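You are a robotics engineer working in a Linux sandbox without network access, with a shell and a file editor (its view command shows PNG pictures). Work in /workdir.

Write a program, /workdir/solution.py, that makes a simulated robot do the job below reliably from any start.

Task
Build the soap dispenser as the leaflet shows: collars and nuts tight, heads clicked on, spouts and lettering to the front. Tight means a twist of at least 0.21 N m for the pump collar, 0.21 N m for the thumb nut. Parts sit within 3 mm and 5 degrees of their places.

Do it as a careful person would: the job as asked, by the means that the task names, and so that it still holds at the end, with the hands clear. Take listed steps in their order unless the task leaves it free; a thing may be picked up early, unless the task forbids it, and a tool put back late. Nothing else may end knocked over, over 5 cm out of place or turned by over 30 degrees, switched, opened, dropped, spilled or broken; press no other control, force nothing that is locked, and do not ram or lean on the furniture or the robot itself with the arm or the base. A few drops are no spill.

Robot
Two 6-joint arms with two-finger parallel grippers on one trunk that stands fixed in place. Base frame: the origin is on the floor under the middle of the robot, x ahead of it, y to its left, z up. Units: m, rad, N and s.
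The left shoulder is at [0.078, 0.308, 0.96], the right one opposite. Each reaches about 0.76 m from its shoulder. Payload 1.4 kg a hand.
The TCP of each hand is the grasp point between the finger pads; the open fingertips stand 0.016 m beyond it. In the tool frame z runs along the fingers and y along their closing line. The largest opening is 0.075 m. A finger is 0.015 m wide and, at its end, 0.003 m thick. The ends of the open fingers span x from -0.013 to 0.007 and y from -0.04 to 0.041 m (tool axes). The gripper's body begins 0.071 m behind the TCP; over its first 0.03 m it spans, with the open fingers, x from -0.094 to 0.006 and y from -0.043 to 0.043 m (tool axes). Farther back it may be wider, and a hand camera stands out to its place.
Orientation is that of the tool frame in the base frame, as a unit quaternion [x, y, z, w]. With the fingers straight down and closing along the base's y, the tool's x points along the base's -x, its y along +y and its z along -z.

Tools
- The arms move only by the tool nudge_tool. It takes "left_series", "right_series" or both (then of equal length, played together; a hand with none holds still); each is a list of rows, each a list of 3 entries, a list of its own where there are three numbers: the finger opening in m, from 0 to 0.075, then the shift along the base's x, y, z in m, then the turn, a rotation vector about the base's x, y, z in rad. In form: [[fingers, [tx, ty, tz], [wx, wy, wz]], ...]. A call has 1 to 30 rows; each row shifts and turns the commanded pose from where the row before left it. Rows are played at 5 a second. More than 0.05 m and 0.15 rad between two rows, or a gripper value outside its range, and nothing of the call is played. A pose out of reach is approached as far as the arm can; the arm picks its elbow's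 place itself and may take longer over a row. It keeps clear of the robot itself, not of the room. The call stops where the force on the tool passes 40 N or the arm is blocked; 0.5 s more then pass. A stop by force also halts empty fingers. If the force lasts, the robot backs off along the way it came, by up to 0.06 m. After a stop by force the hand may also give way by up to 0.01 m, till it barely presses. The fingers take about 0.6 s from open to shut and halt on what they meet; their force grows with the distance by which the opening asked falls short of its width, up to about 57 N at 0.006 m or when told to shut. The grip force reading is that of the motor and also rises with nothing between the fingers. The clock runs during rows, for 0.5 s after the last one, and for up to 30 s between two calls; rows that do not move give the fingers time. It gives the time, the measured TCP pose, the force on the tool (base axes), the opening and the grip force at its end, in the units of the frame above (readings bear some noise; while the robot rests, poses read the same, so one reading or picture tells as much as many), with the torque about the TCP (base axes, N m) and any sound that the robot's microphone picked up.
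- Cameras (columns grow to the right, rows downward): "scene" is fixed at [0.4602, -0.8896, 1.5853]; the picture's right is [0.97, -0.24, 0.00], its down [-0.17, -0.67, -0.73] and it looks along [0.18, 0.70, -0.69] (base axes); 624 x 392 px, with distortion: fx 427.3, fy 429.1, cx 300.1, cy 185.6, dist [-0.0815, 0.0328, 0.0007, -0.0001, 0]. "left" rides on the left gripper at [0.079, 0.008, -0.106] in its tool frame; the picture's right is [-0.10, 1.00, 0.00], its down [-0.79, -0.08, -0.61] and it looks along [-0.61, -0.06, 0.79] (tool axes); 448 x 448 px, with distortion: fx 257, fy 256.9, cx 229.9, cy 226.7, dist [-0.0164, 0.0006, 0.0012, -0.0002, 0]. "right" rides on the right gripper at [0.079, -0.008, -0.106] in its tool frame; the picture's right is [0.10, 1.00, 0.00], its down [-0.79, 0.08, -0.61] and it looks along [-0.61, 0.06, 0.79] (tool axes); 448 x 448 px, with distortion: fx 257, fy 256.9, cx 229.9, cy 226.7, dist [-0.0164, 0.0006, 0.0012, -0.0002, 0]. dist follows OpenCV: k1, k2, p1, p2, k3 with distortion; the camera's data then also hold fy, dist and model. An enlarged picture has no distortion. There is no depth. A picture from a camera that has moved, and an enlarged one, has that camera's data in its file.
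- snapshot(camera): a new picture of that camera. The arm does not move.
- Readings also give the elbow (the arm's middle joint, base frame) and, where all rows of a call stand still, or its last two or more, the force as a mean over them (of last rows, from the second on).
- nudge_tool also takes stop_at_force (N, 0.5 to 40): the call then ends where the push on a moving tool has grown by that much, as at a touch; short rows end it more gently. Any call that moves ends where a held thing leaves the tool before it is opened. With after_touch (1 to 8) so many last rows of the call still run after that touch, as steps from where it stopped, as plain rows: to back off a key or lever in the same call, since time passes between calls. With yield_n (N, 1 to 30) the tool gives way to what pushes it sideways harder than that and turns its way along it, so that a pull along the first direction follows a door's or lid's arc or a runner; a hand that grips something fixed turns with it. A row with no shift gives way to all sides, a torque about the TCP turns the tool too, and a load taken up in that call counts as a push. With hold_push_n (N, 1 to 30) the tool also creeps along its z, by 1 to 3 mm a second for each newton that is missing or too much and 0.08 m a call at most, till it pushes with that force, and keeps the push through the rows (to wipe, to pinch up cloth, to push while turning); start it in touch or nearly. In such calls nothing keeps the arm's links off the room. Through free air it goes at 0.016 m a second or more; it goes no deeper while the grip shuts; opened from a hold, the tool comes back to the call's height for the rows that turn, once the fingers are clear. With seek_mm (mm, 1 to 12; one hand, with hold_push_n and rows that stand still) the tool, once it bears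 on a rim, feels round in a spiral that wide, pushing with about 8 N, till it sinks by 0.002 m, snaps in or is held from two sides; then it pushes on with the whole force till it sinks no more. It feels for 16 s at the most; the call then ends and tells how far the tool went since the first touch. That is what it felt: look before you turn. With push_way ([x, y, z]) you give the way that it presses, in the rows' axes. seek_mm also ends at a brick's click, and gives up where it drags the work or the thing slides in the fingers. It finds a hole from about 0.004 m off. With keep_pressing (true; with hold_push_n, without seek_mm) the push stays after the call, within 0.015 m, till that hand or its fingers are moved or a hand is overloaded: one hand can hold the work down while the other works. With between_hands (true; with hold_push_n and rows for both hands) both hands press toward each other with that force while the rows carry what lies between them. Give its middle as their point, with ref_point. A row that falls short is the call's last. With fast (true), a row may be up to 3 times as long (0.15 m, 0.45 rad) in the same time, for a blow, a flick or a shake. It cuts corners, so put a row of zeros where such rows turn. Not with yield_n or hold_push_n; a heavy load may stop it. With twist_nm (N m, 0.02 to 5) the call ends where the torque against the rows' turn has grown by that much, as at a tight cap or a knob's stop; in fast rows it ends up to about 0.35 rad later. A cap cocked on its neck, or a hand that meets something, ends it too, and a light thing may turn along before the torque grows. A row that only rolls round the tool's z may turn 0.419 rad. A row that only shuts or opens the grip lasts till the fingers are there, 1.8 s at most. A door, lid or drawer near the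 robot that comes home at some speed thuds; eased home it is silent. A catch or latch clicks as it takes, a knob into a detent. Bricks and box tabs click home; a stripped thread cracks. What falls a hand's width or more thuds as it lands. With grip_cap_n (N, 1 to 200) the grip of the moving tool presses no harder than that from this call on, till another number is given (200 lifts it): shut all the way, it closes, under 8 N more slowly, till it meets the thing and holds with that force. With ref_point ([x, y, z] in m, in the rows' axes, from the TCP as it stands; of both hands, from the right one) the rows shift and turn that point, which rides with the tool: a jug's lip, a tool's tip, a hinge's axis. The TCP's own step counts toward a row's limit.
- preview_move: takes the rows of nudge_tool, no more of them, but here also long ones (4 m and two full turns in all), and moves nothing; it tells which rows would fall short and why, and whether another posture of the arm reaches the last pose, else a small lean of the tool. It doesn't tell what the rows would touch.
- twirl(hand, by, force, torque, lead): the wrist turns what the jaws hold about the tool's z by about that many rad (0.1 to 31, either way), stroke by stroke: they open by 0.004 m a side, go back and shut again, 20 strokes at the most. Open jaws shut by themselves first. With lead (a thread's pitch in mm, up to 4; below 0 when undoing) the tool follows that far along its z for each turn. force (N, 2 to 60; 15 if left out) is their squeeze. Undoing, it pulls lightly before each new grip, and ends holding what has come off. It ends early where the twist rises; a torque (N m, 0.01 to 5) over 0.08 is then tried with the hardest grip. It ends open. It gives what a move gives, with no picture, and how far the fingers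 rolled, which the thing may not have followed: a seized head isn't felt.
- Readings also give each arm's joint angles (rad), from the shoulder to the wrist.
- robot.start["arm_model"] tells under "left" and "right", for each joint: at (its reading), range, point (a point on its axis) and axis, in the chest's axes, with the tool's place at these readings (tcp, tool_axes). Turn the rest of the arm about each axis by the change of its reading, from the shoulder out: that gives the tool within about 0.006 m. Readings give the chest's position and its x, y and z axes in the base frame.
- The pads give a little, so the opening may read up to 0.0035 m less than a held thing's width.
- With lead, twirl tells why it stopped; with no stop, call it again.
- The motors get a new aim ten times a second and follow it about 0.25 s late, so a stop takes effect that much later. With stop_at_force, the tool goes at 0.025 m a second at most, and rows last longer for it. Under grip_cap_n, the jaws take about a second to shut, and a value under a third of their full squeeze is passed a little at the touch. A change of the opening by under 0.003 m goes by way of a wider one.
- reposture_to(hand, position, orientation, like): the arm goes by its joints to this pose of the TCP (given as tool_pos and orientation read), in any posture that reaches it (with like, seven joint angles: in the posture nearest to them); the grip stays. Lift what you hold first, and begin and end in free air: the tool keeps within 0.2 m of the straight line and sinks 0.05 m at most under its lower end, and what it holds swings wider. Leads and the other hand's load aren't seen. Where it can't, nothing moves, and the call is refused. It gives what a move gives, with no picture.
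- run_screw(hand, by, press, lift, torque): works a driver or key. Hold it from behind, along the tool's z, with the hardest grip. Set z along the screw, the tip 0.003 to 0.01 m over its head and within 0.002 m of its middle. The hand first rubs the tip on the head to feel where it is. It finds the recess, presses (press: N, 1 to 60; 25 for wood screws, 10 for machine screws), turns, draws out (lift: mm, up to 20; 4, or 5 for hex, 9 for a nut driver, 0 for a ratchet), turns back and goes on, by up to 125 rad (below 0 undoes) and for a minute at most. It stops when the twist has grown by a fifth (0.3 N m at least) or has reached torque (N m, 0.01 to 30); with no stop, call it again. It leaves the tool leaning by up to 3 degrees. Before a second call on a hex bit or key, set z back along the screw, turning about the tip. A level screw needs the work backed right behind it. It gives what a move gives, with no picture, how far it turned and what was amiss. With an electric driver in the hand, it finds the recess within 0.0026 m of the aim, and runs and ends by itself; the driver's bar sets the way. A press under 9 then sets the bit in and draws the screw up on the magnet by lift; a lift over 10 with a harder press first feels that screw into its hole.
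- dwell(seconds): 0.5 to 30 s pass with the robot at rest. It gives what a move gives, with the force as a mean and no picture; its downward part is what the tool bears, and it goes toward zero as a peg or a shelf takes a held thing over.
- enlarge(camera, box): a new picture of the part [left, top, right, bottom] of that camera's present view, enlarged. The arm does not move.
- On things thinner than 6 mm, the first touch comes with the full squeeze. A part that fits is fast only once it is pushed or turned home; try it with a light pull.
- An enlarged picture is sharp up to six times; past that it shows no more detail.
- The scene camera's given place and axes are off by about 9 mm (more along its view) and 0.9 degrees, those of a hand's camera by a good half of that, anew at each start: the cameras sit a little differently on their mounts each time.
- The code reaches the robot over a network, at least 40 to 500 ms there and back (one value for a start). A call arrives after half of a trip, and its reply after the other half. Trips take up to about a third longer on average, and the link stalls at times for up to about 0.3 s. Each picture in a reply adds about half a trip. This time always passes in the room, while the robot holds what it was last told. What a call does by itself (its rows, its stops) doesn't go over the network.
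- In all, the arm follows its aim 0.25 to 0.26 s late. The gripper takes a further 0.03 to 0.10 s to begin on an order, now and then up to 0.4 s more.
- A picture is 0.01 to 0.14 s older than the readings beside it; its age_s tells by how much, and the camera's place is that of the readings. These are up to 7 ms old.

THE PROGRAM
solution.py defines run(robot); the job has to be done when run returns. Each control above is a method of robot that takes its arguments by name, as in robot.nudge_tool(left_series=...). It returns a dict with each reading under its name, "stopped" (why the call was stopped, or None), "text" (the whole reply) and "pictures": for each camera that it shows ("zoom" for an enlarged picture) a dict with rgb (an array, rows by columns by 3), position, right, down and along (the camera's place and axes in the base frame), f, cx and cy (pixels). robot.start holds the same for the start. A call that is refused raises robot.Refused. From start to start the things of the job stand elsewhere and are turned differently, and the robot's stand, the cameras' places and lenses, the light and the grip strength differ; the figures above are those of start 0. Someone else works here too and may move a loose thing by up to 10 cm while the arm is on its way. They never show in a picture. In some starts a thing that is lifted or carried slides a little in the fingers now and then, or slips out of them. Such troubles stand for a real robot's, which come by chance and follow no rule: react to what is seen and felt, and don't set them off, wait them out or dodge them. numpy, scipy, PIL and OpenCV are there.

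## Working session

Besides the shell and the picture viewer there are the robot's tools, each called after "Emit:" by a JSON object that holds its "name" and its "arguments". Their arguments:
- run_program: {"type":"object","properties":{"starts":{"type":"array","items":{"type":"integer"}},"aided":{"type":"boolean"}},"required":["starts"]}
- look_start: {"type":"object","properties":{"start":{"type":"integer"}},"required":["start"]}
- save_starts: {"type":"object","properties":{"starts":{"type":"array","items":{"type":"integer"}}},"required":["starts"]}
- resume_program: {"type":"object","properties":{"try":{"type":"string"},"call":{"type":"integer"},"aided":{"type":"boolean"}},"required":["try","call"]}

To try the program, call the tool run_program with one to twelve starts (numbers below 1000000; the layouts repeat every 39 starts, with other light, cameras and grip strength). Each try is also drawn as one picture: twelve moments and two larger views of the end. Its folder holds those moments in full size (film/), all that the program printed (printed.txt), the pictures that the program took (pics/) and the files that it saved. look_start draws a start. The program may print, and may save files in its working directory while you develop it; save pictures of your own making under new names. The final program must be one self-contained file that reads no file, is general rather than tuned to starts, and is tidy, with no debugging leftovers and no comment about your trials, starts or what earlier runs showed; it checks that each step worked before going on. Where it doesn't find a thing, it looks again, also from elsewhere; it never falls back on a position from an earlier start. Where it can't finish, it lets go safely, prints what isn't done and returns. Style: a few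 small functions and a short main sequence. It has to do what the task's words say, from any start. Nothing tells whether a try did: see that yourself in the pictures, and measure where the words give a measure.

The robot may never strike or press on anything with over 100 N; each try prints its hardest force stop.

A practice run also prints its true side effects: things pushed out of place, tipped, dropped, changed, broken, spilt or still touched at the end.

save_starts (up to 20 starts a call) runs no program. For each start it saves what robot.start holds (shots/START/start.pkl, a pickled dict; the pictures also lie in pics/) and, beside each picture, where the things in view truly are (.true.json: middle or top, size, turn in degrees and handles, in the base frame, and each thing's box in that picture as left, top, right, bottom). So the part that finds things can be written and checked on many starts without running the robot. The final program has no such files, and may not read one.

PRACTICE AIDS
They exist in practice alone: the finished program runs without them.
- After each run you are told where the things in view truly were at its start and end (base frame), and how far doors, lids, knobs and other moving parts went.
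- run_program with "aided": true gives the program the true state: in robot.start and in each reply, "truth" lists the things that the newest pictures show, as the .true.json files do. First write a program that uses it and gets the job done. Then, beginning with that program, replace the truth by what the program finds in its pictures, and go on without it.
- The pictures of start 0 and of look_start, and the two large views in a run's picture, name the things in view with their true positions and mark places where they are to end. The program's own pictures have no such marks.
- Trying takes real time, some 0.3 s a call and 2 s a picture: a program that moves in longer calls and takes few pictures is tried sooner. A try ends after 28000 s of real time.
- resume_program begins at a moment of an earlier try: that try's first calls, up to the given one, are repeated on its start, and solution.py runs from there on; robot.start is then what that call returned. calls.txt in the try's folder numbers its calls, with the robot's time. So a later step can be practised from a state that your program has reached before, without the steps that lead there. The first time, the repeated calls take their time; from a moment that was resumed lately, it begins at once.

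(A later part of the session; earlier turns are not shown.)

```bash
cd /workdir; cat src/d_arm.py src/e_cell.py
```

```text
# ---------------------------------------------------------------- what is believed about poses

class Belief:
    """A Kalman filter over the errors of all its members: arms, cameras and things."""

    def __init__(self):
        self.cov, self.members = np.zeros((0, 0)), []

    def join(self, member, size):
        member.belief, member.slot = self, slice(len(self.cov), len(self.cov) + size)
        self.cov = np.pad(self.cov, (0, size))
        self.members.append(member)

    def fade(self, slot, keep, spread):
        """Scales down what is known of some errors and adds fresh doubt to them."""
        keep = keep * np.ones(len(spread))
        self.cov[slot] *= keep[:, None]
        self.cov[:, slot] *= keep
        self.cov[slot, slot] += np.diag(np.square(spread))

    def relation(self, viewer, thing):
        """The pose of a thing in the viewer's frame, and how it changes with the errors."""
        pose = thing.pose()
        return inv(viewer.pose()) @ pose, adjoint(inv(pose)) @ (thing.twists() - viewer.twists())

    def expect(self, viewer, thing):
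        pose, J = self.relation(viewer, thing)
        return pose, J @ self.cov @ J.T

    def learn(self, viewer, thing, seen, weight, pull=0):
        total = np.zeros(len(self.cov))
        for _ in range(3):
            pose, J = self.relation(viewer, thing)
            gain = self.cov @ J.T @ np.linalg.inv(np.eye(6) + weight @ J @ self.cov @ J.T)
            step = gain @ (weight @ (log6(inv(pose) @ seen) + J @ total) + pull) - total
            total += step
            for member in self.members:
                member.correct(step[member.slot])
        self.cov -= gain @ weight @ J @ self.cov
        self.cov = (self.cov + self.cov.T) / 2


class Thing:
    """Something with a pose in the frame of its parent: the room (None), an arm or another thing."""

    def __init__(self, belief, name, shape=None):
        self.name, self.shape, self.parent, self.local = name, shape, None, None
        belief.join(self, 6)

    def put(self, parent, local, spread, pivot=None):
        self.parent, self.local = parent, local
        self.belief.fade(self.slot, 0, 0 * spread)
        self.loosen(spread, pivot)

    def loosen(self, spread, pivot=None):
        """Adds doubt, in the parent's axes and about the thing's origin or a pivot."""
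        lever = adjoint(np.eye(4) if pivot is None else shift(pivot - self.local[:3, 3]))
        self.belief.cov[self.slot, self.slot] += lever * spread ** 2 @ lever.T

    def spin(self, spread):
        """Adds doubt about the turn round the thing's own axis."""
        twist = np.r_[0, 0, 0, spread * self.local[:3, Z]]
        self.belief.cov[self.slot, self.slot] += np.outer(twist, twist)

    def forget(self):
        self.parent, self.local = None, None

    def placed(self):
        return self.local is not None and (not isinstance(self.parent, Thing) or self.parent.placed())

    def outer(self):
        return self.parent.pose() if self.parent else np.eye(4)

    def pose(self):
        return self.outer() @ self.local

    def twists(self):
        J = self.parent.twists() if self.parent else np.zeros((6, len(self.belief.cov)))
        J[:, self.slot] = adjoint(self.outer() @ shift(self.local[:3, 3]))
        return J

    def correct(self, step):
        if self.local is not None:
            self.local = nudged(self.local, step)


# ---------------------------------------------------------------- one arm

FRICTION = np.array([[7.5, 3, 4.5, 12.5, 14, 13.5], [0, 2.5, 2.5, 7, 0, 0]]) * 1e-3     # rad, and rad per N m of load
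SAG, SAG_GAIN = np.array([0, -4, -1, 0, 0, 0]) * 1e-3, np.array([0, .15, .15, .12, .15, 0])     # command less reading at rest
STIFFNESS = np.array([80, 80, 80, 10, 10, 10])           # N m per rad
# A joint's error is an offset, a sag under gravity, a backlash and a drift that changes as the arm moves.
ERRORS = np.array([[0] * 6, [0, 1, 3, 7, 7, 0], [-3, -1, 0, 0, -2, -3], [0] * 6]) * 1e-3
ERROR_SPREAD = np.array([[35] * 6, [0, 1, 2, 5, 5, 0], [1.5, 1, 1, 1, 2, 2], [1.5, 1.5, 2, 4, 4, 4]]) * 1e-3


class Arm:
    def __init__(self, robot, belief, name):
        self.robot, self.name, self.side = robot, name, 1 if name == 'left' else -1
        self.base, self.lens = np.array([.06, .3 * self.side, .96]), robot.start['pictures'][name]
        gripper_grey = self.lens['rgb'][370:440, 160:300].mean((0, 1))
        self.balance = gripper_grey.mean() / gripper_grey
        belief.join(self, ERRORS.size)
        belief.fade(self.slot, 0, ERROR_SPREAD.ravel())
        self.errors, self.way, self.sag, self.held, self.snapped = ERRORS.copy(), np.zeros(6), SAG, None, False
        self.opening, self.command, self.wall = WIDEST, self.tool_reading(robot.start), np.inf
        self.q = solve_joints(self.base, self.command)
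        self.read(robot.start)
        self.mount = inv(self.command) @ camera_pose(self.lens)
        self.camera = Thing(belief, 'camera')
        self.camera.put(self, self.mount, doubt(4.5, 4.5, .4, .4))

    def tool_reading(self, reply):
        T = shift(reply[self.name + '_tool_pos'])
        T[:3, :3] = Rotation.from_quat(reply[self.name + '_orientation']).as_matrix()
        return T

    def read(self, reply):
        self.width, self.squeeze = reply[self.name + '_gripper_width'], reply[self.name + '_gripper_force']
        self.twist, self.angles = reply[self.name + '_ft_torque'][Z], list(reply[self.name + '_joint angles'])
        self.snapped |= 'snap' in reply['text']
        self.arrive(solve_joints(self.base, self.tool_reading(reply)))

    def arrive(self, q, jolt=0.):
        keep = np.exp(-np.linalg.norm(q - self.q) / .6 - jolt)
        self.q = q
        self.errors[-1] *= keep
        self.belief.fade(slice(self.slot.stop - 6, self.slot.stop), keep, ERROR_SPREAD[-1] * np.sqrt(1 - keep ** 2))

    def causes(self, q):
        return np.array([np.ones(6), gravity_torques(joint_frames(self.base, q)), self.way, np.ones(6)])

    def error(self, q):
        return (self.errors * self.causes(q)).sum(0)

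    def dead_band(self, q):
        """How far friction lets each joint trail its command."""
        return FRICTION[0] + FRICTION[1] * abs(gravity_torques(joint_frames(self.base, q)))

    def joints(self):
        return self.q + self.error(self.q)

    def frames(self):
        return joint_frames(self.base, self.joints())

    def pose(self):
        return self.frames()[-1]

    def bodies(self, margin=0):
        frames, shapes = self.frames(), (*limb_shapes(margin), hand_shape(round(self.width / MM)))
        return list(zip(shapes, frames[[2, 6, 6]]))

    def twists(self):
        J = np.zeros((6, len(self.belief.cov)))
        J[:, self.slot] = np.tile(joint_twists(self.frames(), np.zeros(3)), 4) * self.causes(self.q).ravel()
        return J

    def correct(self, step):
        self.errors += step.reshape(-1, 6)

    def wall_room(self, q):
        """How far the wrist's motors stay from the wall at one or many sets of joint angles."""
        swing, upper, fore, lean = q[..., 0], q[..., 1], q[..., 1:3].sum(-1), q[..., 1:4].sum(-1)
        reach = SHOULDER + UPPER * np.sin(upper) + FORE * np.cos(fore) + RISE * np.sin(fore)
        sticking_out = np.maximum(reach * np.sin(swing) + .095, (reach - WRIST * np.sin(lean)) * np.sin(swing) + .08)
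        return self.wall - self.base[Y] - sticking_out

    def slack(self, T):
        """How far the joints stay from their limits, and from the wall, in one or many tool poses."""
        q = solve_joints(self.base, T)
        read = q - self.errors[0]
        return np.min([np.minimum(read - LOWEST, HIGHEST - read).min(-1), q[..., 2] - LOWEST[2], 3 * self.wall_room(q)], 0)

    def send(self, commands, **options):
        """Plays commanded joint angles, one a row; rows count to four decimals."""
        rows, limit = [], np.array([.049, .148]) * (3 if options.get('fast') else 1)
        for q in commands:
            target = joint_frames(self.base, within_limits(q))[-1]
            count = int((np.linalg.norm(gap(self.command, target).reshape(2, 3), axis=1) / limit).max()) + 1
            for left in range(count, 0, -1):
                step = (gap(self.command, target) / left).round(4)
                rows.append([self.opening, *step.reshape(2, 3).tolist()])
                self.command = nudged(self.command, step)
        for first in range(0, len(rows), 30):
            reply = self.robot.nudge_tool(**{self.name + '_series': rows[first:first + 30]}, **options)
            self.read(reply)
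            if reply['stopped'] or 'out of reach' in reply['text']:
                self.command = self.tool_reading(reply)
                raise Trouble(f'the {self.name} arm was {reply["stopped"] or "sent out of reach"}')
        return reply

    def settle(self):
        """Commands the very pose that the arm is in, which also makes the command known again after a stop."""
        T = joint_frames(self.base, self.q + self.sag)[-1]
        try:
            reply = self.robot.reposture_to(hand=self.name, position=T[:3, 3].tolist(), like=self.angles,
                                            orientation=Rotation.from_matrix(T[:3, :3]).as_quat().tolist())
        except self.robot.Refused:
            self.send([self.q + self.sag] * 2)
        else:
            self.read(reply)
            self.command = self.tool_reading(reply) if reply['stopped'] else T

    def follow(self, path, pace=1., hold=2, lead=0, **options):
        """Moves along true joint angles, leading each joint by its dead band; tells which way each went last."""
        path = np.array([self.q] + [q - self.error(q) for q in path])
        tools = [joint_frames(self.base, q)[-1] for q in path]
        steps = np.linalg.norm(np.reshape(list(map(gap, tools, tools[1:])), (-1, 2, 3)), axis=2)
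        along = np.r_[0, np.cumsum((steps / [.04, .125]).max(1) / pace + 1e-6)]
        count = int(along[-1] + 1.6 * min(along[-1], 1)) + 1
        speed = np.minimum(np.minimum(.55 * np.arange(1, count + 1), .15 * np.arange(count, 0, -1) ** 1.6), 1)
        marks = np.cumsum(speed) / speed.sum() * along[-1]
        commands, anchor, way = [], self.q, np.zeros(6)
        for q in np.transpose([np.interp(marks, along, joint) for joint in path.T]):
            moves = abs(q - anchor) > .003
            way, anchor = np.where(moves, np.sign(q - anchor), way), np.where(moves, q, anchor)
            commands.append(q + self.sag + lead + self.dead_band(q) * way - self.errors[2] * (way - self.way) * abs(way))
        self.way = np.where(way, way, self.way)
        self.send(commands + commands[-1:] * hold, **options)
        return way

    def sweep(self, poses, steady=False, **options):
        """Moves through tool poses in free air, by the joints; if it is to be steady, it waits for a joint that trails."""
        corners = [self.joints(), *solve_joints(self.base, np.array(poses))]
        way = self.follow([q for a, b in zip(corners, corners[1:]) for q in np.linspace(a, b, 7)[1:]], **options)
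        aim = solve_joints(self.base, self.command)
        lag = lambda: aim - self.q - self.sag - self.dead_band(self.q) * way
        if steady and abs(lag()).max() > .04:
            self.send([aim] * 5)
        self.sag = self.sag + SAG_GAIN * np.clip(lag(), -.012, .012) * abs(way)

    def slide(self, *poses, pace=.4, **options):
        """Moves through tool poses along straight lines."""
        corners = [self.pose(), *poses]
        line = [between(a, b, share) for a, b in zip(corners, poses) for share in (.25, .5, .75, 1)]
        self.follow(solve_joints(self.base, np.array(line)), pace, **options)

    def miss(self, target, tip, above):
        """How far the tool's point tip is off a target and how the joints change that.

        With a height above the target, the miss is that of the spot where sinking would bring it down.
        """
        frames = self.frames()
        now = frames[-1] @ shift(tip)
        miss, J = gap(now, target @ shift(tip)), joint_twists(frames, now[:3, 3])
        shear = np.eye(6) - np.outer(J[:, 1] / J[Z, 1] * [1, 1, 0, 1, 1, 1] * bool(above), np.eye(6)[Z])
        return shear @ miss + above * np.eye(6)[Z], shear @ J

    def trim(self, target, tip, allowed, above=0, tries=6):
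        """Taps the sticky joints until the miss is as small as allowed; tells whether it already was."""
        urge, asked, before = np.zeros(6), np.zeros(6), self.q
        for count in range(tries):
            miss, J = self.miss(target, tip, above)
            if (abs(miss) < allowed).all():
                return count == 0
            step = least_effort(J / allowed[:, None], miss / allowed)
            moved = (self.q - before) * np.sign(asked)
            stuck, wild = (step * asked > 0) & (moved < .4 * abs(asked)), moved > 1.4 * abs(asked) + .003
            urge = np.clip(np.select([stuck, wild], [urge + .35, urge - .5], np.minimum(urge, 0)), -.6, 1)
            tap = np.sign(step) * self.dead_band(self.q) * (1.25 + urge) + np.clip(1.4 * step, -.02, .02)
            asked, before = step, self.q
            self.send(self.q + self.sag + step + np.outer([1, 0, 0], tap * (step != 0)))
            self.way = np.clip(self.way + (self.q - before) * (step != 0) / .0025, -1, 1)
        return False

    def pushing(self, force):
        """How far the commanded joint angles must lead for the fingers to push with a force."""
        frames = self.frames()
        return force @ joint_twists(frames, apply(frames[-1], PINCH))[:3] / STIFFNESS

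    def sink(self, depth, force):
        """Lowers the hand by its shoulder alone; tells whether it got so deep without pressing harder than force."""
        height, push = lambda: apply(self.pose(), PINCH)[Z], -2
        floor, self.way[1] = height() - depth, 1
        while height() > floor and push <= force:
            before, lead = height(), self.sag + self.pushing(-max(push, 0) * UP)
            lead[1] += self.dead_band(self.q)[1] + .014 + .004 * min(push, 0)
            self.send([self.q + lead] * 2)
            push = push + max(1, push / 3) if before - height() < .7 * MM else min(push, max(push - 1, -2))
        return height() <= floor

    def press(self, force):
        lead = self.sag + self.pushing(-force * UP)
        lead[1] += self.dead_band(self.q)[1]
        self.send([self.q + lead] * 2)

    def relax(self, opening):
        """Stops bearing on what the fingers hold, then opens them."""
        self.send([self.q + self.sag] * 2)
        self.grip(opening)

    def grip(self, opening, force=200):
        self.opening = float(np.clip(opening, 0, WIDEST))
        self.send([solve_joints(self.base, self.command)], grip_cap_n=force)

    def photograph(self, points=None, margin=.01):
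        """An enlarged view of these points of the room, or the whole view."""
        size = len(self.lens['rgb']) - 1
        middle, half = np.full(2, size / 2), size / 2
        if points is not None:
            seen = apply(inv(self.camera.pose()), points)
            depth = np.maximum(seen[:, 2:], .04)
            pixels = np.clip(seen[:, :2] / depth * self.lens['f'] + [self.lens['cx'], self.lens['cy']], 0, size)
            half = np.clip(np.ptp(pixels, axis=0).max() / 2 + margin * self.lens['f'] / depth.mean(), 38, half)
            middle = np.clip((pixels.min(0) + pixels.max(0)) / 2, half, size - half)
        picture = self.robot.enlarge(camera=self.name, box=np.r_[middle - half, middle + half].tolist())['pictures']['zoom']
        self.arrive(solve_joints(self.base, camera_pose(picture) @ inv(self.mount)), .03)
        return View(picture, self.balance)


def least_effort(J, miss):
    """Joint steps that remove a scaled miss, sparing the big joints and leaving alone all that it can."""
    ease = np.array([1.5, 1.5, 1, 6, 6, 6]) * 1e-3 * max(1, abs(miss).max() / 2)
    solve = lambda free: ease * free * np.linalg.solve(
        (J * ease * free).T @ (J * ease * free) + .1 * np.eye(6), (J * ease * free).T @ miss)
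    free = np.ones(6)
    for joint in 2, 0, 1, 5, 3, 4:
        trial = free * (np.arange(6) != joint)
        if abs(miss - J @ solve(trial)).max() < .7:
            free = trial
    return solve(free)


# ---------------------------------------------------------------- the work place and how it is looked at

NESTED, ADRIFT = doubt(1.5, .4, 2, 2), doubt(60, .4, .3, 8)


def apparent_radius(view, arm, shape):
    """About how many pixels a shape on the table reaches from its middle."""
    return view.focus / (arm.camera.pose()[Z, 3] - TABLE) * np.linalg.norm(np.ptp(shape.points, axis=0)) / 2.4


class Seat(collections.namedtuple('Seat', 'parent local entry clear mouth rest lead')):
    """Where a part belongs.

    Above that place it meets the tight fit at entry, is free of all at clear and meets its thread, whose pitch is
    lead, at rest; mouth is the height of the tight fit's rim.
    """

    def pose(self):
        return self.parent.pose() @ self.local

    def height(self, thing):
        return (inv(self.pose()) @ thing.pose())[Z, 3]

    def holds(self, thing):
        return thing.parent is self.parent and self.height(thing) < .0025 + (self.entry if self.lead else 0)


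def seats(cell):
    """Every part with its seat, in the leaflet's order."""
    def on(parent, x, y, z, entry, clear=0, mouth=0, rest=0, lead=0):
        sizes = np.array([entry, clear or entry, mouth or entry, rest, lead]) * MM
        return Seat(parent, shift(x * MM, y * MM, z * MM), *sizes)

    bracket, rows = cell.bracket, sorted(ROWS.values())
    return {**{plate: on(bracket, -34, y, 15, 11) for plate, y in zip(cell.plates[::-1], rows)},
            **{refill: on(bracket, 0, y, 5, 21) for refill, y in zip(cell.refills[::-1], rows)},
            **{insert: on(refill, 0, 0, 11.5, 35.5, 112.5, 112.5) for insert, refill in zip(cell.inserts, cell.refills)},
            **{collar: on(refill, 0, 0, 112.5, 14, 38, rest=8.5, lead=3) for collar, refill in zip(cell.collars, cell.refills)},
            cell.bar: on(bracket, 0, 0, 113.8, 22.2, 41),
            **{nut: on(bracket, 0, y, 121.8, 14.2, rest=9, lead=1.25) for nut, y in zip(cell.nuts, POSTS)},
            **{head: on(insert, 0, 0, 130.8, 8.2) for head, insert in zip(cell.heads, cell.inserts)}}


class Cell:
    """The arms, the things, and what the cameras tell about them."""

    def __init__(self, robot):
        self.belief = belief = Belief()
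        self.left, self.right = self.arms = [Arm(robot, belief, name) for name in ('left', 'right')]
        self.mats = [Thing(belief, 'left mat', left_mat_shape(True)), Thing(belief, 'right mat', right_mat_shape())]
        self.room, self.fence = room_shape(35), room_shape(230)
        self.trunk = Shape().box((-100, 185), (-450, 450), (740, 900), 20)
        self.keep_out = Shape().lathe((240, 0), (240, 165))     # where a bracket that is lost may stand
        self.bracket = Thing(belief, 'bracket', bracket_shape())
        self.plates = [Thing(belief, colour + ' plate', plate_shape(colour)) for colour in ROWS]
        self.refills = [Thing(belief, colour + ' refill', refill_shape(colour)) for colour in ROWS]
        self.inserts, self.collars, self.heads, self.nuts = (
            [Thing(belief, f'{name} {k + 1}', shape()) for k in range(count)] for name, shape, count in (
                ('insert', insert_shape, 3), ('collar', collar_shape, 3), ('head', head_shape, 3),
                ('nut', nut_shape, 2)))
        self.bar = Thing(belief, 'lock bar', bar_shape())
        self.things = [member for member in belief.members if getattr(member, 'shape', None)]
        self.seats, self.missing, self.dice = seats(self), {}, np.random.default_rng(0)
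        self.troubles = Trouble, robot.Refused, ValueError

    def other(self, arm):
        return self.arms[arm is self.left]

    def site(self):
        """The level frame of the right mat, in which the room is laid out."""
        return shift(*self.mats[1].local[:2, 3], TABLE + MAT) @ turn(Z, heading(self.mats[1].local))

    def known(self, *but):
        return [thing for thing in self.things if thing.placed() and thing not in but]

    def floor(self, points):
        """Index of the mat under each point, or -1 for the table."""
        index = np.full(len(points), -1)
        for k, mat in enumerate(self.mats):
            if mat.local is not None:
                block = mat.shape.blocks[0]
                index[(abs(apply(inv(mat.pose()), points) - block[:3]) < block[3:6])[:, :2].all(1)] = k
        return index

    def hang_screens(self, view, arm, thing):
        to_camera = inv(arm.camera.pose())
        view.screens = [(other.shape, to_camera @ other.pose(), 0 if other is thing.parent else .6 * MM)
                        for other in self.known(thing)]
        view.screens += [(shape, to_camera @ pose, 4 * MM) for shape, pose in self.other(arm).bodies()]
        view.screens += [(arm.bodies()[-1][0], to_camera @ arm.pose(), 1.5 * MM)]

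    def measure(self, view, arm, thing, least=GOOD_FIT):
        """Fits a thing near where it is believed to be, and learns from the fit if it is good."""
        self.hang_screens(view, arm, thing)
        fit = best_fit(view, thing.shape, *self.belief.expect(arm.camera, thing))
        good = fit is not None and fit.surprise < 45 and (fit.score > .38 or fit.count >= 25 and fit.merit() > least)
        if good:
            self.belief.learn(arm.camera, thing, fit.pose, fit.weight, fit.pull)
        return good

    def look(self, arm, *things, at=None, margin=.012, least=GOOD_FIT):
        """Measures things in one picture that frames them, or the points at; tells which were seen."""
        points = np.concatenate([apply(thing.pose(), thing.shape.points) for thing in things]) if at is None else at
        view = arm.photograph(points, margin)
        return [self.measure(view, arm, thing, least) for thing in things]

    def measure_fingers(self, arm):
        """Learns from the fingers' outline how the camera sits on the hand."""
        view = arm.photograph(apply(arm.pose(), np.zeros((1, 3))), arm.width / 2 + .024)
        fit = best_fit(view, hand_shape(round(arm.width / MM)), *self.belief.expect(arm.camera, arm), 5)
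        good = fit is not None and fit.merit() > .25
        if good:
            self.belief.learn(arm.camera, arm, fit.pose, fit.weight, fit.pull)
        return good

    def resting_poses(self, view, arm, thing, region, spacing, yaws):
        """Batches of poses, turned alike, in which a thing could rest on pixels of its colour."""
        shape, camera = thing.shape, arm.camera.pose()
        mask = cv2.dilate(view.mask(shape.colour).astype(np.uint8), np.ones((5, 5))) | view.blind
        pixels = np.mgrid[:view.size[0]:spacing, :view.size[1]:spacing].reshape(2, -1).T
        rays = view.rays(pixels[view.sample(mask, pixels) > 0]) @ camera[:3, :3].T
        rays = rays[rays[:, Z] < -.1]
        bulk = shape.blocks[shape.blocks[:, 3:6].prod(1).argmax(), :3]
        for rest in shape.rests:
            on = lambda level: camera[:3, 3] + rays * ((level + apply(rest, bulk)[Z] - camera[Z, 3]) / rays[:, Z])[:, None]
            places = on(TABLE + MAT * ((self.floor(on(TABLE + MAT / 2)) >= 0) | (thing in self.mats)))
            places = places[region(places)]
            for yaw in yaws(rest) if len(places) else ():
                poses = np.tile(turn(Z, yaw) @ rest, (len(places), 1, 1))
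                poses[:, :3, 3] = places - poses[0, :3, :3] @ bulk
                yield poses

    def likely_poses(self, view, arm, thing, region, sector, spacing):
        shape, to_camera = thing.shape, inv(arm.camera.pose())
        step = np.clip(1.5 * spacing / apparent_radius(view, arm, shape), 3 * DEG, 15 * DEG)

        def yaws(rest):
            half = min(sector, np.pi / len(shape.turns)) if rest[Z, Z] ** 2 > .99 else np.pi
            return np.arange(-int(half / step), int(half / step) + 1) * step

        batches, blurred = list(self.resting_poses(view, arm, thing, region, spacing, yaws)), view.blurred(spacing / 2)
        if not batches:
            return []
        poses = np.concatenate(batches)
        scores = np.concatenate([sightings(blurred, shape, to_camera, batch, spacing) for batch in batches])
        best = np.argsort(-scores)[:min(3000, (scores > scores.max() / 3).sum())]
        marks = np.c_[poses[best, :3, 3], poses[best, 2, :3] * .03, poses[best, :2, 2] * .03, poses[best, :2, 0] * .03 / len(shape.turns)]
        return [poses[best[k]] for k in peaks(scores[best], marks, .018, 6)]

    def discover(self, view, arm, thing, region, sector=np.pi, nests=()):
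        """Searches a view for a thing that sits in one of its nests, or rests in a region, turned within a sector."""
        thing.forget()
        self.hang_screens(view, arm, thing)
        view.blind = view.shadow(*view.screens[-4:])
        spacing = int(np.clip(apparent_radius(view, arm, thing.shape) / 16, 3, 11))
        for options in lambda: nests, lambda: [(None, T) for T in self.likely_poses(view, arm, thing, region, sector, spacing)]:
            tried = [(*self.try_pose(view, arm, thing, *option, spacing), option) for option in options()]
            merit, fit, (parent, local) = max(tried, key=lambda entry: entry[0], default=(0, None, (None, None)))
            if merit > GOOD_FIND:
                thing.put(parent, local, NESTED if parent else ADRIFT)
                return fit
        thing.forget()

    def try_pose(self, view, arm, thing, parent, local, spacing):
        thing.put(parent, local, NESTED if parent else ADRIFT)
        if self.crowded(thing):
            return 0, None
        self.hang_screens(view, arm, thing)
        shape, (expected, cov) = thing.shape, self.belief.expect(arm.camera, thing)
        fit = best_fit(view, shape, expected, cov if parent else pinned(view, shape, expected, cov, spacing), 2)
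        if not fit or fit.count < 20:
            return 0, None
        spill = 0 if parent else coloured_share(view, shape.colour, view.pixels(apply(fit.pose, halo(view, shape, fit.pose))))[0]
        return fit.merit() * fit.tint * (1 - spill / 2) ** 2, fit

    def crowded(self, thing):
        """Whether a thing, as it is believed to lie, would be deep inside another."""
        core = apply(thing.pose(), thing.shape.core)
        return any((other.shape.distance(apply(inv(other.pose()), core)) < 0).mean() > .3
                   for other in self.known(thing, *self.mats))
```

```bash
cd /workdir; cat src/h_hand.py; wc -l dev/mock.py
```

```text
# ---------------------------------------------------------------- picking up and putting down

CLOSE = np.array([.5 * MM, .5 * MM, 1.5 * MM, 1.2 * DEG, 1.2 * DEG, .8 * DEG])
IN_HAND = np.array([1.5 * MM, .4 * MM, 1.5 * MM, 1 * DEG, 2.5 * DEG, 1 * DEG])
SLIDE = IN_HAND * [1, .1, 1, .1, 1, .1]
NECK_RIM = .012     # a collar that is off centre lands on the bottle's neck so high over its seat
EMPTY = .0012     # the opening of fingers that have shut on nothing


def see(cell, arm, thing, spread):
    for more in 0, doubt(4, 2, 4, 4):
        thing.loosen(spread + more)
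        if cell.look(arm, thing)[0]:
            return
    raise Lost(thing)


def reach_around(cell, arm, thing, grip):
    """Brings the open fingers around a thing, looking at it on the way."""
    target = lambda distance: backed_off(thing.pose() @ grip.tool, distance)
    above = min(apply(thing.pose(), thing.shape.points)[:, Z].max() - target(0)[Z, 3], .04)
    roomy = lambda extra: clearance(hand_balls(grip.width + extra), target(.004)[None], obstacles(cell, thing)) > .003
    take_turn(cell, arm)
    arm.opening = min(grip.width + next(filter(roomy, (.026, .018)), .012), WIDEST)
    go(cell, arm, target(above + .04))
    see(cell, arm, thing, doubt(3, .2, .2, 3))
    arm.slide(target(above + .015), target(.002))
    see(cell, arm, thing, doubt(1, .2, .2, 1))
    for laxity in 1, 2, 3:
        arm.trim(target(0), PINCH, CLOSE * [2, 2, 1, 2, 2, 2] * grip.play * [laxity, laxity, min(laxity, 2), *[laxity] * 3], tries=3)
    if np.linalg.norm(arm.miss(target(0), PINCH, 0)[0][:3]) > .004 * grip.play:
        thing.shape.grips = [other for other in thing.shape.grips if other is not grip]
        raise Trouble(f'the fingers do not get around the {thing.name}')


def pick(cell, arm, thing, grip):
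    rise = lift_out(cell, thing)
    reach_around(cell, arm, thing, grip)
    off = apply(inv(arm.pose()) @ thing.pose() @ grip.tool, PINCH) - PINCH
    arm.grip(0)
    if not -.005 < arm.width - grip.width < .003:
        raise Lost(thing)
    thing.put(arm, shift(off * [1, 0, 1]) @ inv(grip.tool), IN_HAND, PINCH)
    thing.spin(grip.spin)
    arm.held = thing
    arm.slide(shift(rise * UP) @ arm.pose())
    check_hold(cell, arm)


def has_slid(cell, view, arm):
    """Whether a view shows the held thing away from where it is believed to sit in the fingers."""
    thing, lever = arm.held, adjoint(inv(arm.held.local) @ shift(PINCH))
    cell.hang_screens(view, arm, thing)
    expected, cov = cell.belief.expect(arm.camera, thing)
    wide = cov + lever * (4 * SLIDE) ** 2 @ lever.T
    near, far = Fit(view, thing.shape, expected, expected, wide, 2), best_fit(view, thing.shape, expected, wide)
    fit = far if far and far.merit() > 1.2 * near.merit() else near
    off = log6(inv(expected) @ fit.pose)
    return fit.merit() < GOOD_FIT or off @ fit.weight @ np.linalg.solve(np.eye(6) + cov @ fit.weight, off) > 16


def check_hold(cell, arm):
    """Measures how the held thing sits in the fingers, which may have changed."""
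    thing = arm.held
    for spread, margin in (.4, .016), (4, .03):
        thing.loosen(spread * SLIDE, PINCH)
        view = arm.photograph(apply(thing.pose(), thing.shape.points), margin)
        if spread < 1 and has_slid(cell, view, arm):
            thing.loosen(4 * SLIDE, PINCH)
        if arm.width > EMPTY and cell.measure(view, arm, thing):
            return
    raise Lost(thing)


def let_go(cell, arm, width, away=.06):
    arm.relax(width + .012)
    arm.held = None
    take_turn(cell, arm)
    arm.slide(backed_off(arm.pose(), away))


def set_down(cell, arm, pose):
    """Stands or lays the held thing on the table."""
    thing = arm.held
    target = lambda height: shift(height * UP) @ pose @ inv(thing.local)
    take_turn(cell, arm)
    go(cell, arm, target(.025))
    try:
        check_hold(cell, arm)
    except Lost:
        if arm.width < EMPTY:
            raise
    arm.slide(target(.004), pace=.15)
    arm.sink(.02, 2)
    thing.put(None, shift(*(thing.pose() - pose)[:2, 3], 0) @ pose, doubt(2, 1, 1, 2))
    let_go(cell, arm, arm.width + .01)
    see(cell, arm, thing, doubt(4, .2, .2, 4))


def post_observer(cell, arm, points):
    """Brings the other camera to where it sees these points across this one's line of sight; gives all viewers."""
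    other, middle, bodies = cell.other(arm), points.mean(0), obstacles(cell, arm.held) + arm.bodies()
    sight = unit(middle - arm.camera.pose()[:3, 3])

    def drawback(eye):
        hidden = [shape.hides(apply(inv(pose), points), apply(inv(pose), eye), 0) for shape, pose in bodies]
        return 16 * np.any(hidden, 0).mean() + 12 * (unit(middle - eye) @ sight) ** 2

    pose = vantage(cell, other, middle, .29, -20 * other.side, 20, .04, drawback)
    if pose is None:
        return [arm]
    go(cell, other, pose)
    return [other, arm]


def around_mouth(thing, seat, reach):
    """Points of a part that is about to go into its seat, within reach of the rim."""
    points = apply(seat.pose() @ shift((seat.entry + .003) * UP), thing.shape.cloud)
    return points[abs(points[:, Z] - seat.pose()[Z, 3] - seat.mouth) < reach]


def watch_seat(cell, viewers, thing, seat, wide=False):
    """Measures a part and the things around its seat, in one picture for each viewer; gives those seen."""
    points = around_mouth(thing, seat, .09)
    near = [other for other in cell.known(thing, *cell.mats) if other.parent not in (None, *cell.mats)
            and other.shape.distance(apply(inv(other.pose()), points)).min() < .03]
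    things = list(dict.fromkeys([cell.bracket] * wide + [seat.parent, *near, thing]))
    points = np.concatenate([points, *(apply(each.pose(), each.shape.points) for each in (cell.bracket, thing) * wide)])
    cell.bracket.loosen(doubt(.5, .05, .05, .2))
    spots = [points]
    if thing is cell.bar and not wide:
        spots = [apply(seat.pose(), [(0, y * MM, z) for z in (-.02, .035)]) for y in POSTS]
    return {each for arm in viewers for spot in spots
            for each in itertools.compress(things, cell.look(arm, *things, at=spot, margin=.025))}


def keep_watch(cell, viewers, seat, wide=False):
    """Watches the seat of the last viewer's part, and makes sure of the part or the bracket if one is not seen."""
    thing = viewers[-1].held
    seen = watch_seat(cell, viewers, thing, seat, wide)
    if thing not in seen:
        check_hold(cell, viewers[-1])
    if not seen - {thing} or wide and cell.bracket not in seen:
        see(cell, viewers[0], cell.bracket, doubt(2, .1, .1, 1))


def over_seat(thing, seat, height, aside=(0, 0)):
    """The tool pose that holds a part so high over its seat."""
    return seat.pose() @ shift(*aside, height) @ inv(thing.local)


def line_up(cell, viewers, seat, rim, hover, aside=(0, 0)):
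    """Steers the held part by sight, hovering over the height of a rim, until sinking would bring it past that."""
    arm, thing = viewers[-1], viewers[-1].held
    allowed = CLOSE * ([1, 1, 1.5, .5, .5, .3] if thing is cell.bar else [1, 1, 1.5, 1, 1, 1])
    arm.slide(over_seat(thing, seat, rim + 2 * hover, aside), pace=.2)
    for count in range(6):
        keep_watch(cell, [arm] if count % 3 and thing is not cell.bar else viewers, seat)
        if seat.height(thing) < rim + .4 * hover:
            arm.slide(over_seat(thing, seat, rim + 2 * hover, aside), pace=.2)
        target, tip = over_seat(thing, seat, rim, aside), apply(thing.local, (seat.mouth - rim) * UP)
        if arm.trim(target, tip, allowed * (1 + count / 5), hover):
            return
        if count > 1 and np.linalg.norm(arm.miss(target, tip, hover)[0][:3]) > .005:
            raise Trouble(f'the {thing.name} cannot be lined up with its seat')


def after_contact(cell, viewers, seat):
    """Measures how high the held part is over its seat, allowing that a touch has shifted it or the bracket."""
    thing = viewers[-1].held
    cell.bracket.loosen(doubt(1.2, .05, .05, .4))
    thing.loosen(SLIDE * [.5, 1, .5, 1, .5, 1], PINCH)
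    keep_watch(cell, viewers, seat)
    if np.linalg.norm(apply(inv(seat.pose()) @ thing.pose(), (seat.mouth - seat.height(thing)) * UP)[:2]) > .005:
        raise Trouble(f'the {thing.name} has come down beside its seat')
    return seat.height(thing)


def slip_in(cell, viewers, seat):
    arm, depth = viewers[-1], min(.005, .55 * (seat.entry - seat.rest))
    return (arm.sink(seat.height(arm.held) - seat.entry + depth, 4)
            or after_contact(cell, viewers, seat) < seat.entry - depth / 2)


def snap_on(cell, viewers, seat):
    arm = viewers[-1]
    arm.snapped = False
    arm.sink(seat.height(arm.held), 3)
    if not arm.snapped and seat.height(arm.held) > .006 and after_contact(cell, viewers, seat) > .0065:
        return False
    for force in np.arange(5, 17, 1.5):
        if not arm.snapped:
            arm.press(force)
    return arm.snapped or after_contact(cell, viewers, seat) < .0015


def enter(cell, arm, seat, ease_in):
    """Lines the held part up and eases it into its seat, trying around that place if it meets the rim."""
    thing = arm.held
    take_turn(cell, arm)
    go(cell, arm, over_seat(thing, seat, seat.clear + .018))
    check_hold(cell, arm)
    viewers = post_observer(cell, arm, around_mouth(thing, seat, .018)[::2])
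    keep_watch(cell, viewers, seat, wide=True)
    if seat.clear > seat.entry:
        arm.trim(over_seat(thing, seat, seat.clear + .008), thing.local[:3, 3], 3 * CLOSE)
    for aside in np.r_[np.zeros((2, 3)), circle(1.3 * MM, 0, count=4)][:, :2]:
        line_up(cell, viewers, seat, seat.entry, .004, aside)
        if ease_in(cell, viewers, seat):
            return viewers
    raise Trouble(f'the {thing.name} does not go into its seat')


def push_home(cell, viewers, seat):
    """Sinks the held part as far into its seat as it slides, and lets go of it there."""
    arm, thing = viewers[-1], viewers[-1].held
    for force in 2, 4, 6, 8:
        if force > 2 and thing in cell.collars and seat.height(thing) > NECK_RIM - .001:
            line_up(cell, viewers, seat, NECK_RIM, .0022)
        if seat.height(thing) > seat.rest + .004 and not seat.lead:
            arm.slide(over_seat(thing, seat, seat.rest), pace=.12)
        arm.sink(seat.height(thing) - seat.rest + .005, force)
        if after_contact(cell, viewers, seat) < seat.rest + .002:
            break
    else:
        raise Trouble(f'the {thing.name} sticks {seat.height(thing) / MM:.0f} mm above its seat')
    thing.put(seat.parent, seat.local @ shift(seat.height(thing) * bool(seat.rest) * UP), doubt(.5, .8, .6, 1))
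    let_go(cell, arm, arm.width + .002)
    if thing not in watch_seat(cell, [arm], thing, seat):
        see(cell, arm, thing, doubt(.5, 1.5, 3, 1))


def bring(cell, thing, goals, rise):
    """Gets a thing in a grip that suits one of the goal poses, by way of stopovers; gives the arm and that goal."""
    for _ in range(5):
        arm, grip, end, final = plan_move(cell, thing, goals, rise)
        if not arm.held:
            pick(cell, arm, thing, grip)
        if final:
            return arm, end
        set_down(cell, arm, end)
    raise Trouble(f'cannot bring the {thing.name} to its place')
81 dev/mock.py
```

```bash
cd /workdir; cat dev/mock.py | cut -c1-220; cat dev/tr2.py | cut -c1-200 | head -60
```

```text
"""python3 dev/mock.py LAYOUT [seed]: runs solution.py against a kinematic stand-in (no contacts)."""
import sys,os,json,pickle
lay=int(sys.argv[1]); out='/workdir/dev/mock%d'%lay; os.system(f'rm -rf {out}; mkdir -p {out}'); os.chdir(out)
exec(compile(open('/workdir/solution.py').read(),'solution.py','exec'))
rng=np.random.default_rng(int(sys.argv[2]) if len(sys.argv)>2 else lay)
RGB={'green':(50,130,70),'purple':(120,85,160),'orange':(190,110,25),'gold':(170,150,50),'blue':(70,110,140),'grey':(170,170,170),'black':(18,18,18),None:(30,30,30)}
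class Mock:
    class Refused(Exception): pass
    def __init__(s):
        s.start=pickle.load(open(f'/workdir/shots/{lay%20}/start.pkl','rb')); T={}
        for c in('scene','left','right'):
            for t in json.load(open(f'/workdir/shots/{lay%20}/pics/000_{c}.true.json'))['things']: T[t['name'],tuple(t['centre'])]=t
        g=lambda n:sorted([t for t in T.values() if n in t['name']],key=lambda t:t['centre'][1]); P=lambda t,z:shift(*t['centre'][:2],z)@turn(Z,(t['yaw']+90)*DEG)
        R=P(g('insert')[1],.758); L=P(g('lock')[0],.758); s.things=[['rmat',right_mat_shape(),R],['lmat',left_mat_shape(),L],['bracket',bracket_shape(),P(g('bracket')[0],.75)@shift(.006,0,0)],['bar',bar_shape(),L@shift(0
        for k,c in zip((1,0,-1),('orange','green','purple')):
            s.things+=[['plate '+c,plate_shape(c),L@shift(.075,.09*k,0)],['insert',insert_shape(),R@shift(0,.062*k,.004)],['collar',collar_shape(),R@shift(-.067,.07*k,0)],['head',head_shape(),R@shift(-.125,.07*k,0)]]
            if k: s.things.append(['nut',nut_shape(),R@shift(-.2,.035*k,0)])
            t=g({'green':'shampoo','purple':'conditioner','orange':'body wash'}[c]+' refill')[0]; sh=refill_shape(c)
            if t['tilt']>45 or lay>=20 and rng.random()<.6:
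                p=P(t,.75 if t['tilt']>45 else t['centre'][2]-.062)@(turn(Z,rng.uniform(0,7)) if lay>=20 else np.eye(4))@sh.rests[2 if t['centre'][2]>.773 else 1]
            else: p=P(t,t['centre'][2]-.062)
            s.things.append(['refill '+c,sh,p])
        s.t=0; s.A={}
        for n,y in(('left',.3),('right',-.3)):
            a=s.A[n]=type('A',(),{})(); a.base=np.array([.06,y,.96]); a.cmd=shift(s.start[n+'_tool_pos']); a.cmd[:3,:3]=Rotation.from_quat(s.start[n+'_orientation']).as_matrix()
            a.q=solve_joints(a.base,a.cmd); a.off=rng.normal(0,.025,6); a.mount=inv(a.cmd)@camera_pose(s.start['pictures'][n]); a.true=nudged(a.mount,rng.normal(0,1,6)*doubt(4,4,.3,.3)); a.w=.075; a.held=None; a.band=np.
    def tool(s,a): return joint_frames(a.base,a.q+a.off+(ERRORS[1]*gravity_torques(joint_frames(a.base,a.q)))+ERRORS[2]*a.way)[-1]
    def reply(s,**k):
        r=dict(time=s.t,stopped=None,text='',pictures={}); r.update(k)
        for n,a in s.A.items():
            F=joint_frames(a.base,a.q); T=F[-1]; w=-np.linalg.solve(joint_twists(F,T[:3,3]).T,STIFFNESS*(solve_joints(a.base,a.cmd)-a.q))
            r.update({n+'_tool_pos':T[:3,3],n+'_orientation':Rotation.from_matrix(T[:3,:3]).as_quat(),n+'_gripper_width':a.w,n+'_gripper_force':57*bool(a.held),n+'_joint angles':[0]*7,n+'_force':w[:3],n+'_ft_torque':w[3:
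        return r
    def nudge_tool(s,left_series=None,right_series=None,**k):
        for n,rows in(('left',left_series),('right',right_series)):
            a=s.A[n]; hit={}
            for w,d,r in rows or ():
                assert 0<=w<=.075 and np.linalg.norm(d)<.0501*(3 if k.get('fast') else 1) and len(rows)<=30
                a.cmd=nudged(a.cmd,np.r_[d,r]); c=solve_joints(a.base,a.cmd); q=np.clip(a.q,c-a.band,c+a.band); q=a.q+(q-a.q)*(.42 if len(rows)==3 else 1); a.way=np.where(q!=a.q,np.sign(q-a.q),a.way); a.q=q; s.t+=.2; T=s
                if a.held and w>a.w: s.drop(a.held[0]); a.held=None
                if a.held: a.held[0][2]=T@a.held[1]; continue
                for th in s.things[2:] if w<a.w else ():
                    p=apply(inv(T)@th[2],np.r_[th[1].cloud,th[1].points]); p=p[(abs(p[:,0]+3)<11)&(p[:,2]<16)&(p[:,2]>-8)&(abs(p[:,1])<a.w/2+.001)] if 0 else p[(abs(p[:,0]+.003)<.011)&(p[:,2]<.016)&(p[:,2]>-.008)&(abs(p[
                    if len(p) and np.ptp(p[:,1])>w:
                        w=np.ptp(p[:,1]); a.held=th,shift(0,-(p[:,1].max()+p[:,1].min())/2,0)@inv(T)@th[2]; th[2]=T@a.held[1]; break
                a.w=w
                for th in s.things:
                    c=clearance(hand_balls(a.w),T[None],[th[1:]])[0]
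                    if c<-.002 and not(a.held and a.held[0] is th): hit[th[0]]=min(hit.get(th[0],0),c)
            if hit: say('MOCK HIT',hit)
        s.t+=.8; return s.reply()
    def reposture_to(s,hand,position,orientation,like):
        a=s.A[hand]; a.cmd=shift(position); a.cmd[:3,:3]=Rotation.from_quat(orientation).as_matrix(); return s.reply()
    def dwell(s,seconds): s.t+=seconds; return s.reply()
    def drop(s,th):
        say('MOCK released',th[0],fmt(inv(s.things[2][2])@th[2]),'world',fmt(th[2]))
        low=apply(th[2],th[1].points)[:,2].min()
        if low<.775 and s.things[2][1].distance(apply(inv(s.things[2][2])@th[2],th[1].middle()[None]*[1,1,0]))[0]>.003 or th[0]=='bracket':
            rest=max((r@u for r in th[1].rests for u in th[1].turns),key=lambda r:r[2,:3]@th[2][2,:3]); c=apply(th[2],th[1].middle()); on=any(m[1].distance(apply(inv(m[2]),np.r_[c[:2],.755][None]))[0]<0 for m in s.things
            T=turn(Z,heading(th[2]@inv(rest)))@rest; T[:2,3]+=(c-apply(T,th[1].middle()))[:2]; T[2,3]+=.75+.008*on; th[2]=T
    def enlarge(s,camera,box):
        a=s.A[camera]; L=s.start['pictures'][camera]; k=448/(box[2]-box[0]); f=L['f']*k; c=(np.array([L['cx'],L['cy']])-box[:2])*k; C=inv(s.tool(a)@a.true); im=np.zeros((896,896,3),np.uint8); im[:]=(110,90,65); items=[]
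        px=lambda P:np.round(((P[:,:2]/np.maximum(P[:,2:],.01)*f+c)*2+.5)*16).clip(-1e6,1e6).astype(np.int32)
        allt=[th[1:] for th in s.things]+[(hand_shape(round(b.w/MM)),s.tool(b)) for b in s.A.values()]; v=View(dict(f=f,cx=c[0],cy=c[1],rgb=im[:448,:448]))
        for i,(sh,T) in enumerate(allt):
            for j,(ids,_,_) in enumerate(sh.solids):
                P=apply(C@T,sh.points[ids])
                if P[:,2].min()>.01: items.append((9 if i<2 and j==0 else 8 if i==2 and j==0 else np.linalg.norm(P.mean(0)),P,np.array(RGB[sh.colour])*(1-.09*(j%3))))
        for _,P,col in sorted(items,key=lambda e:-e[0]): cv2.fillConvexPoly(im,cv2.convexHull(px(P)),col.tolist(),8,4)
        v.screens=[(sh,C@T,0) for sh,T in allt]
        for sh,T in allt[:-2]:
            o=Outline(v,sh,C@T,1.)
            if len(o.points):
                u=px(apply(C@T,o.points))//16; u=u[((u>0)&(u<894)).all(1)]; keep=np.zeros((896,896),np.uint8); keep[u[:,1],u[:,0]]=1; sh.tmp=keep
                # a one-sided shade inside the creases
                cre=np.isin(o.pairs[:,0],sh.creases[:,0]); U,N,_=o.project(C@T)
                for d in(.25,.75,1.25,1.75,2.25,2.75,3.25):
                    u=np.round((U[cre]-N[cre]*d)*2+.5).astype(int).clip(0,895); im[u[:,1],u[:,0]]=np.array(RGB[sh.colour])*(.62+.1*d)+(25-7*d)*(sh.colour=='black')
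        im=np.clip(cv2.resize(im,(448,448),interpolation=cv2.INTER_AREA)+rng.normal(0,1.5,(448,448,3)),0,255).astype(np.uint8); R=joint_frames(a.base,a.q)[-1]@a.mount; s.t+=.5
        return s.reply(pictures={'zoom':dict(rgb=im,f=f,cx=c[0],cy=c[1],position=R[:3,3],right=R[:3,0],down=R[:3,1],along=R[:3,2])},truth=[dict(name=t[0],centre=apply(t[2],t[1].middle()),tilt=0,yaw=0) for t in s.things])
mock=Mock(); run(mock)
for n in('calibrate','take_stock','comb','pick','set_down','enter','push_home','post_observer','let_go','start_thread','screw_down','click_on','drag','clear_gap'):
    if n in globals(): traced(n)
def truth_of(thing):
    key=thing.name.split()[-1 if thing.name[-1].isalpha() else 0]; c=centre(thing)
    ts=[t for t in DEV.get('now',[]) if key in t['name']]
    if not ts: return ''
    t=min(ts,key=lambda t:np.linalg.norm(c-t['centre'])); return 'true %s yaw %d tilt %d'%(np.array(t['centre'])*1e3,t['yaw'],t['tilt'])
def ft(arm): return 'F %s T %s'%(DEV['last'].get(arm.name+'_force'),DEV['last'].get(arm.name+'_ft_torque'))
_plan=plan_move
def plan_move(cell,thing,goals,rise,*x,**k):
    t=time.process_time(); a,g,e,f=r=_plan(cell,thing,goals,rise,*x,**k); T=thing.pose()@g.tool; E=e@g.tool
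    d=lambda T:'yaw %.0f pitch %.0f slack %.2f'%(heading(T@turn(Z,np.pi/2))/DEG-90,pitch_of(T)/DEG,a.slack(T))
    say('plan',thing.name,a.name,'w%.0f'%(g.width*1e3),'z%.0f'%(apply(g.tool,PINCH)[2]*1e3),d(T),'->',d(E),'final' if f else fmt(e),'%.1fs'%(time.process_time()-t)); return r
_trim=Arm.trim
def trim(s,target,tip,allowed,above=0,**k):
    n=DEV['n']; m0=s.miss(target,tip,above)[0]; ok=_trim(s,target,tip,allowed,above,**k); say('  trim',DEV['n']-n,fmt6(m0),'' if ok else '-> '+fmt6(s.miss(target,tip,above)[0])); return ok
Arm.trim=trim
_sink=Arm.sink
def sink(s,d,f,*x,**k):
    n=DEV['n']; a=s.pose()@shift(PINCH); ok=_sink(s,d,f,*x,**k); say('  sink %.1f'%(d*1e3),f,ok,DEV['n']-n,'moved',fmt6(gap(a,s.pose()@shift(PINCH))),ft(s)); return ok
Arm.sink=sink
_grip=Arm.grip
def grip(s,*a,**k):
    _grip(s,*a,**k); say('  grip %.1f -> %.1f %.0fN'%(s.opening*1e3,s.width*1e3,s.squeeze))
Arm.grip=grip
_watch=watch_seat
def watch_seat(cell,arm,thing,seat,*x,**k):
    ok=_watch(cell,arm,thing,seat,*x,**k); c=cell.belief.expect(seat.parent,thing)[1]; say('  SEAT',thing.name,thing in ok and len(ok)>1,fmt(inv(seat.pose())@thing.pose()),'sd',np.sqrt(np.diag(c))[:3]
_stroke=stroke
def stroke(arm,tools,drop,*a):
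    _stroke(arm,tools,drop,*a); say('  stroke',arm.name,len(tools),'miss',fmt6(gap(arm.pose()@shift(PINCH),shift(-drop*UP)@tools[-1]@shift(PINCH))),ft(arm))
_tighten=tighten
def tighten(arm,thing,f):
    n=DEV['n']; a=arm.pose()@shift(PINCH); ok=_tighten(arm,thing,f); say('  TIGHTEN',ok,f,DEV['n']-n,fmt6(gap(a,arm.pose()@shift(PINCH))),ft(arm))
    if ok and DEV.get('strip'): DEV['strip'](arm,thing)
    return ok
```

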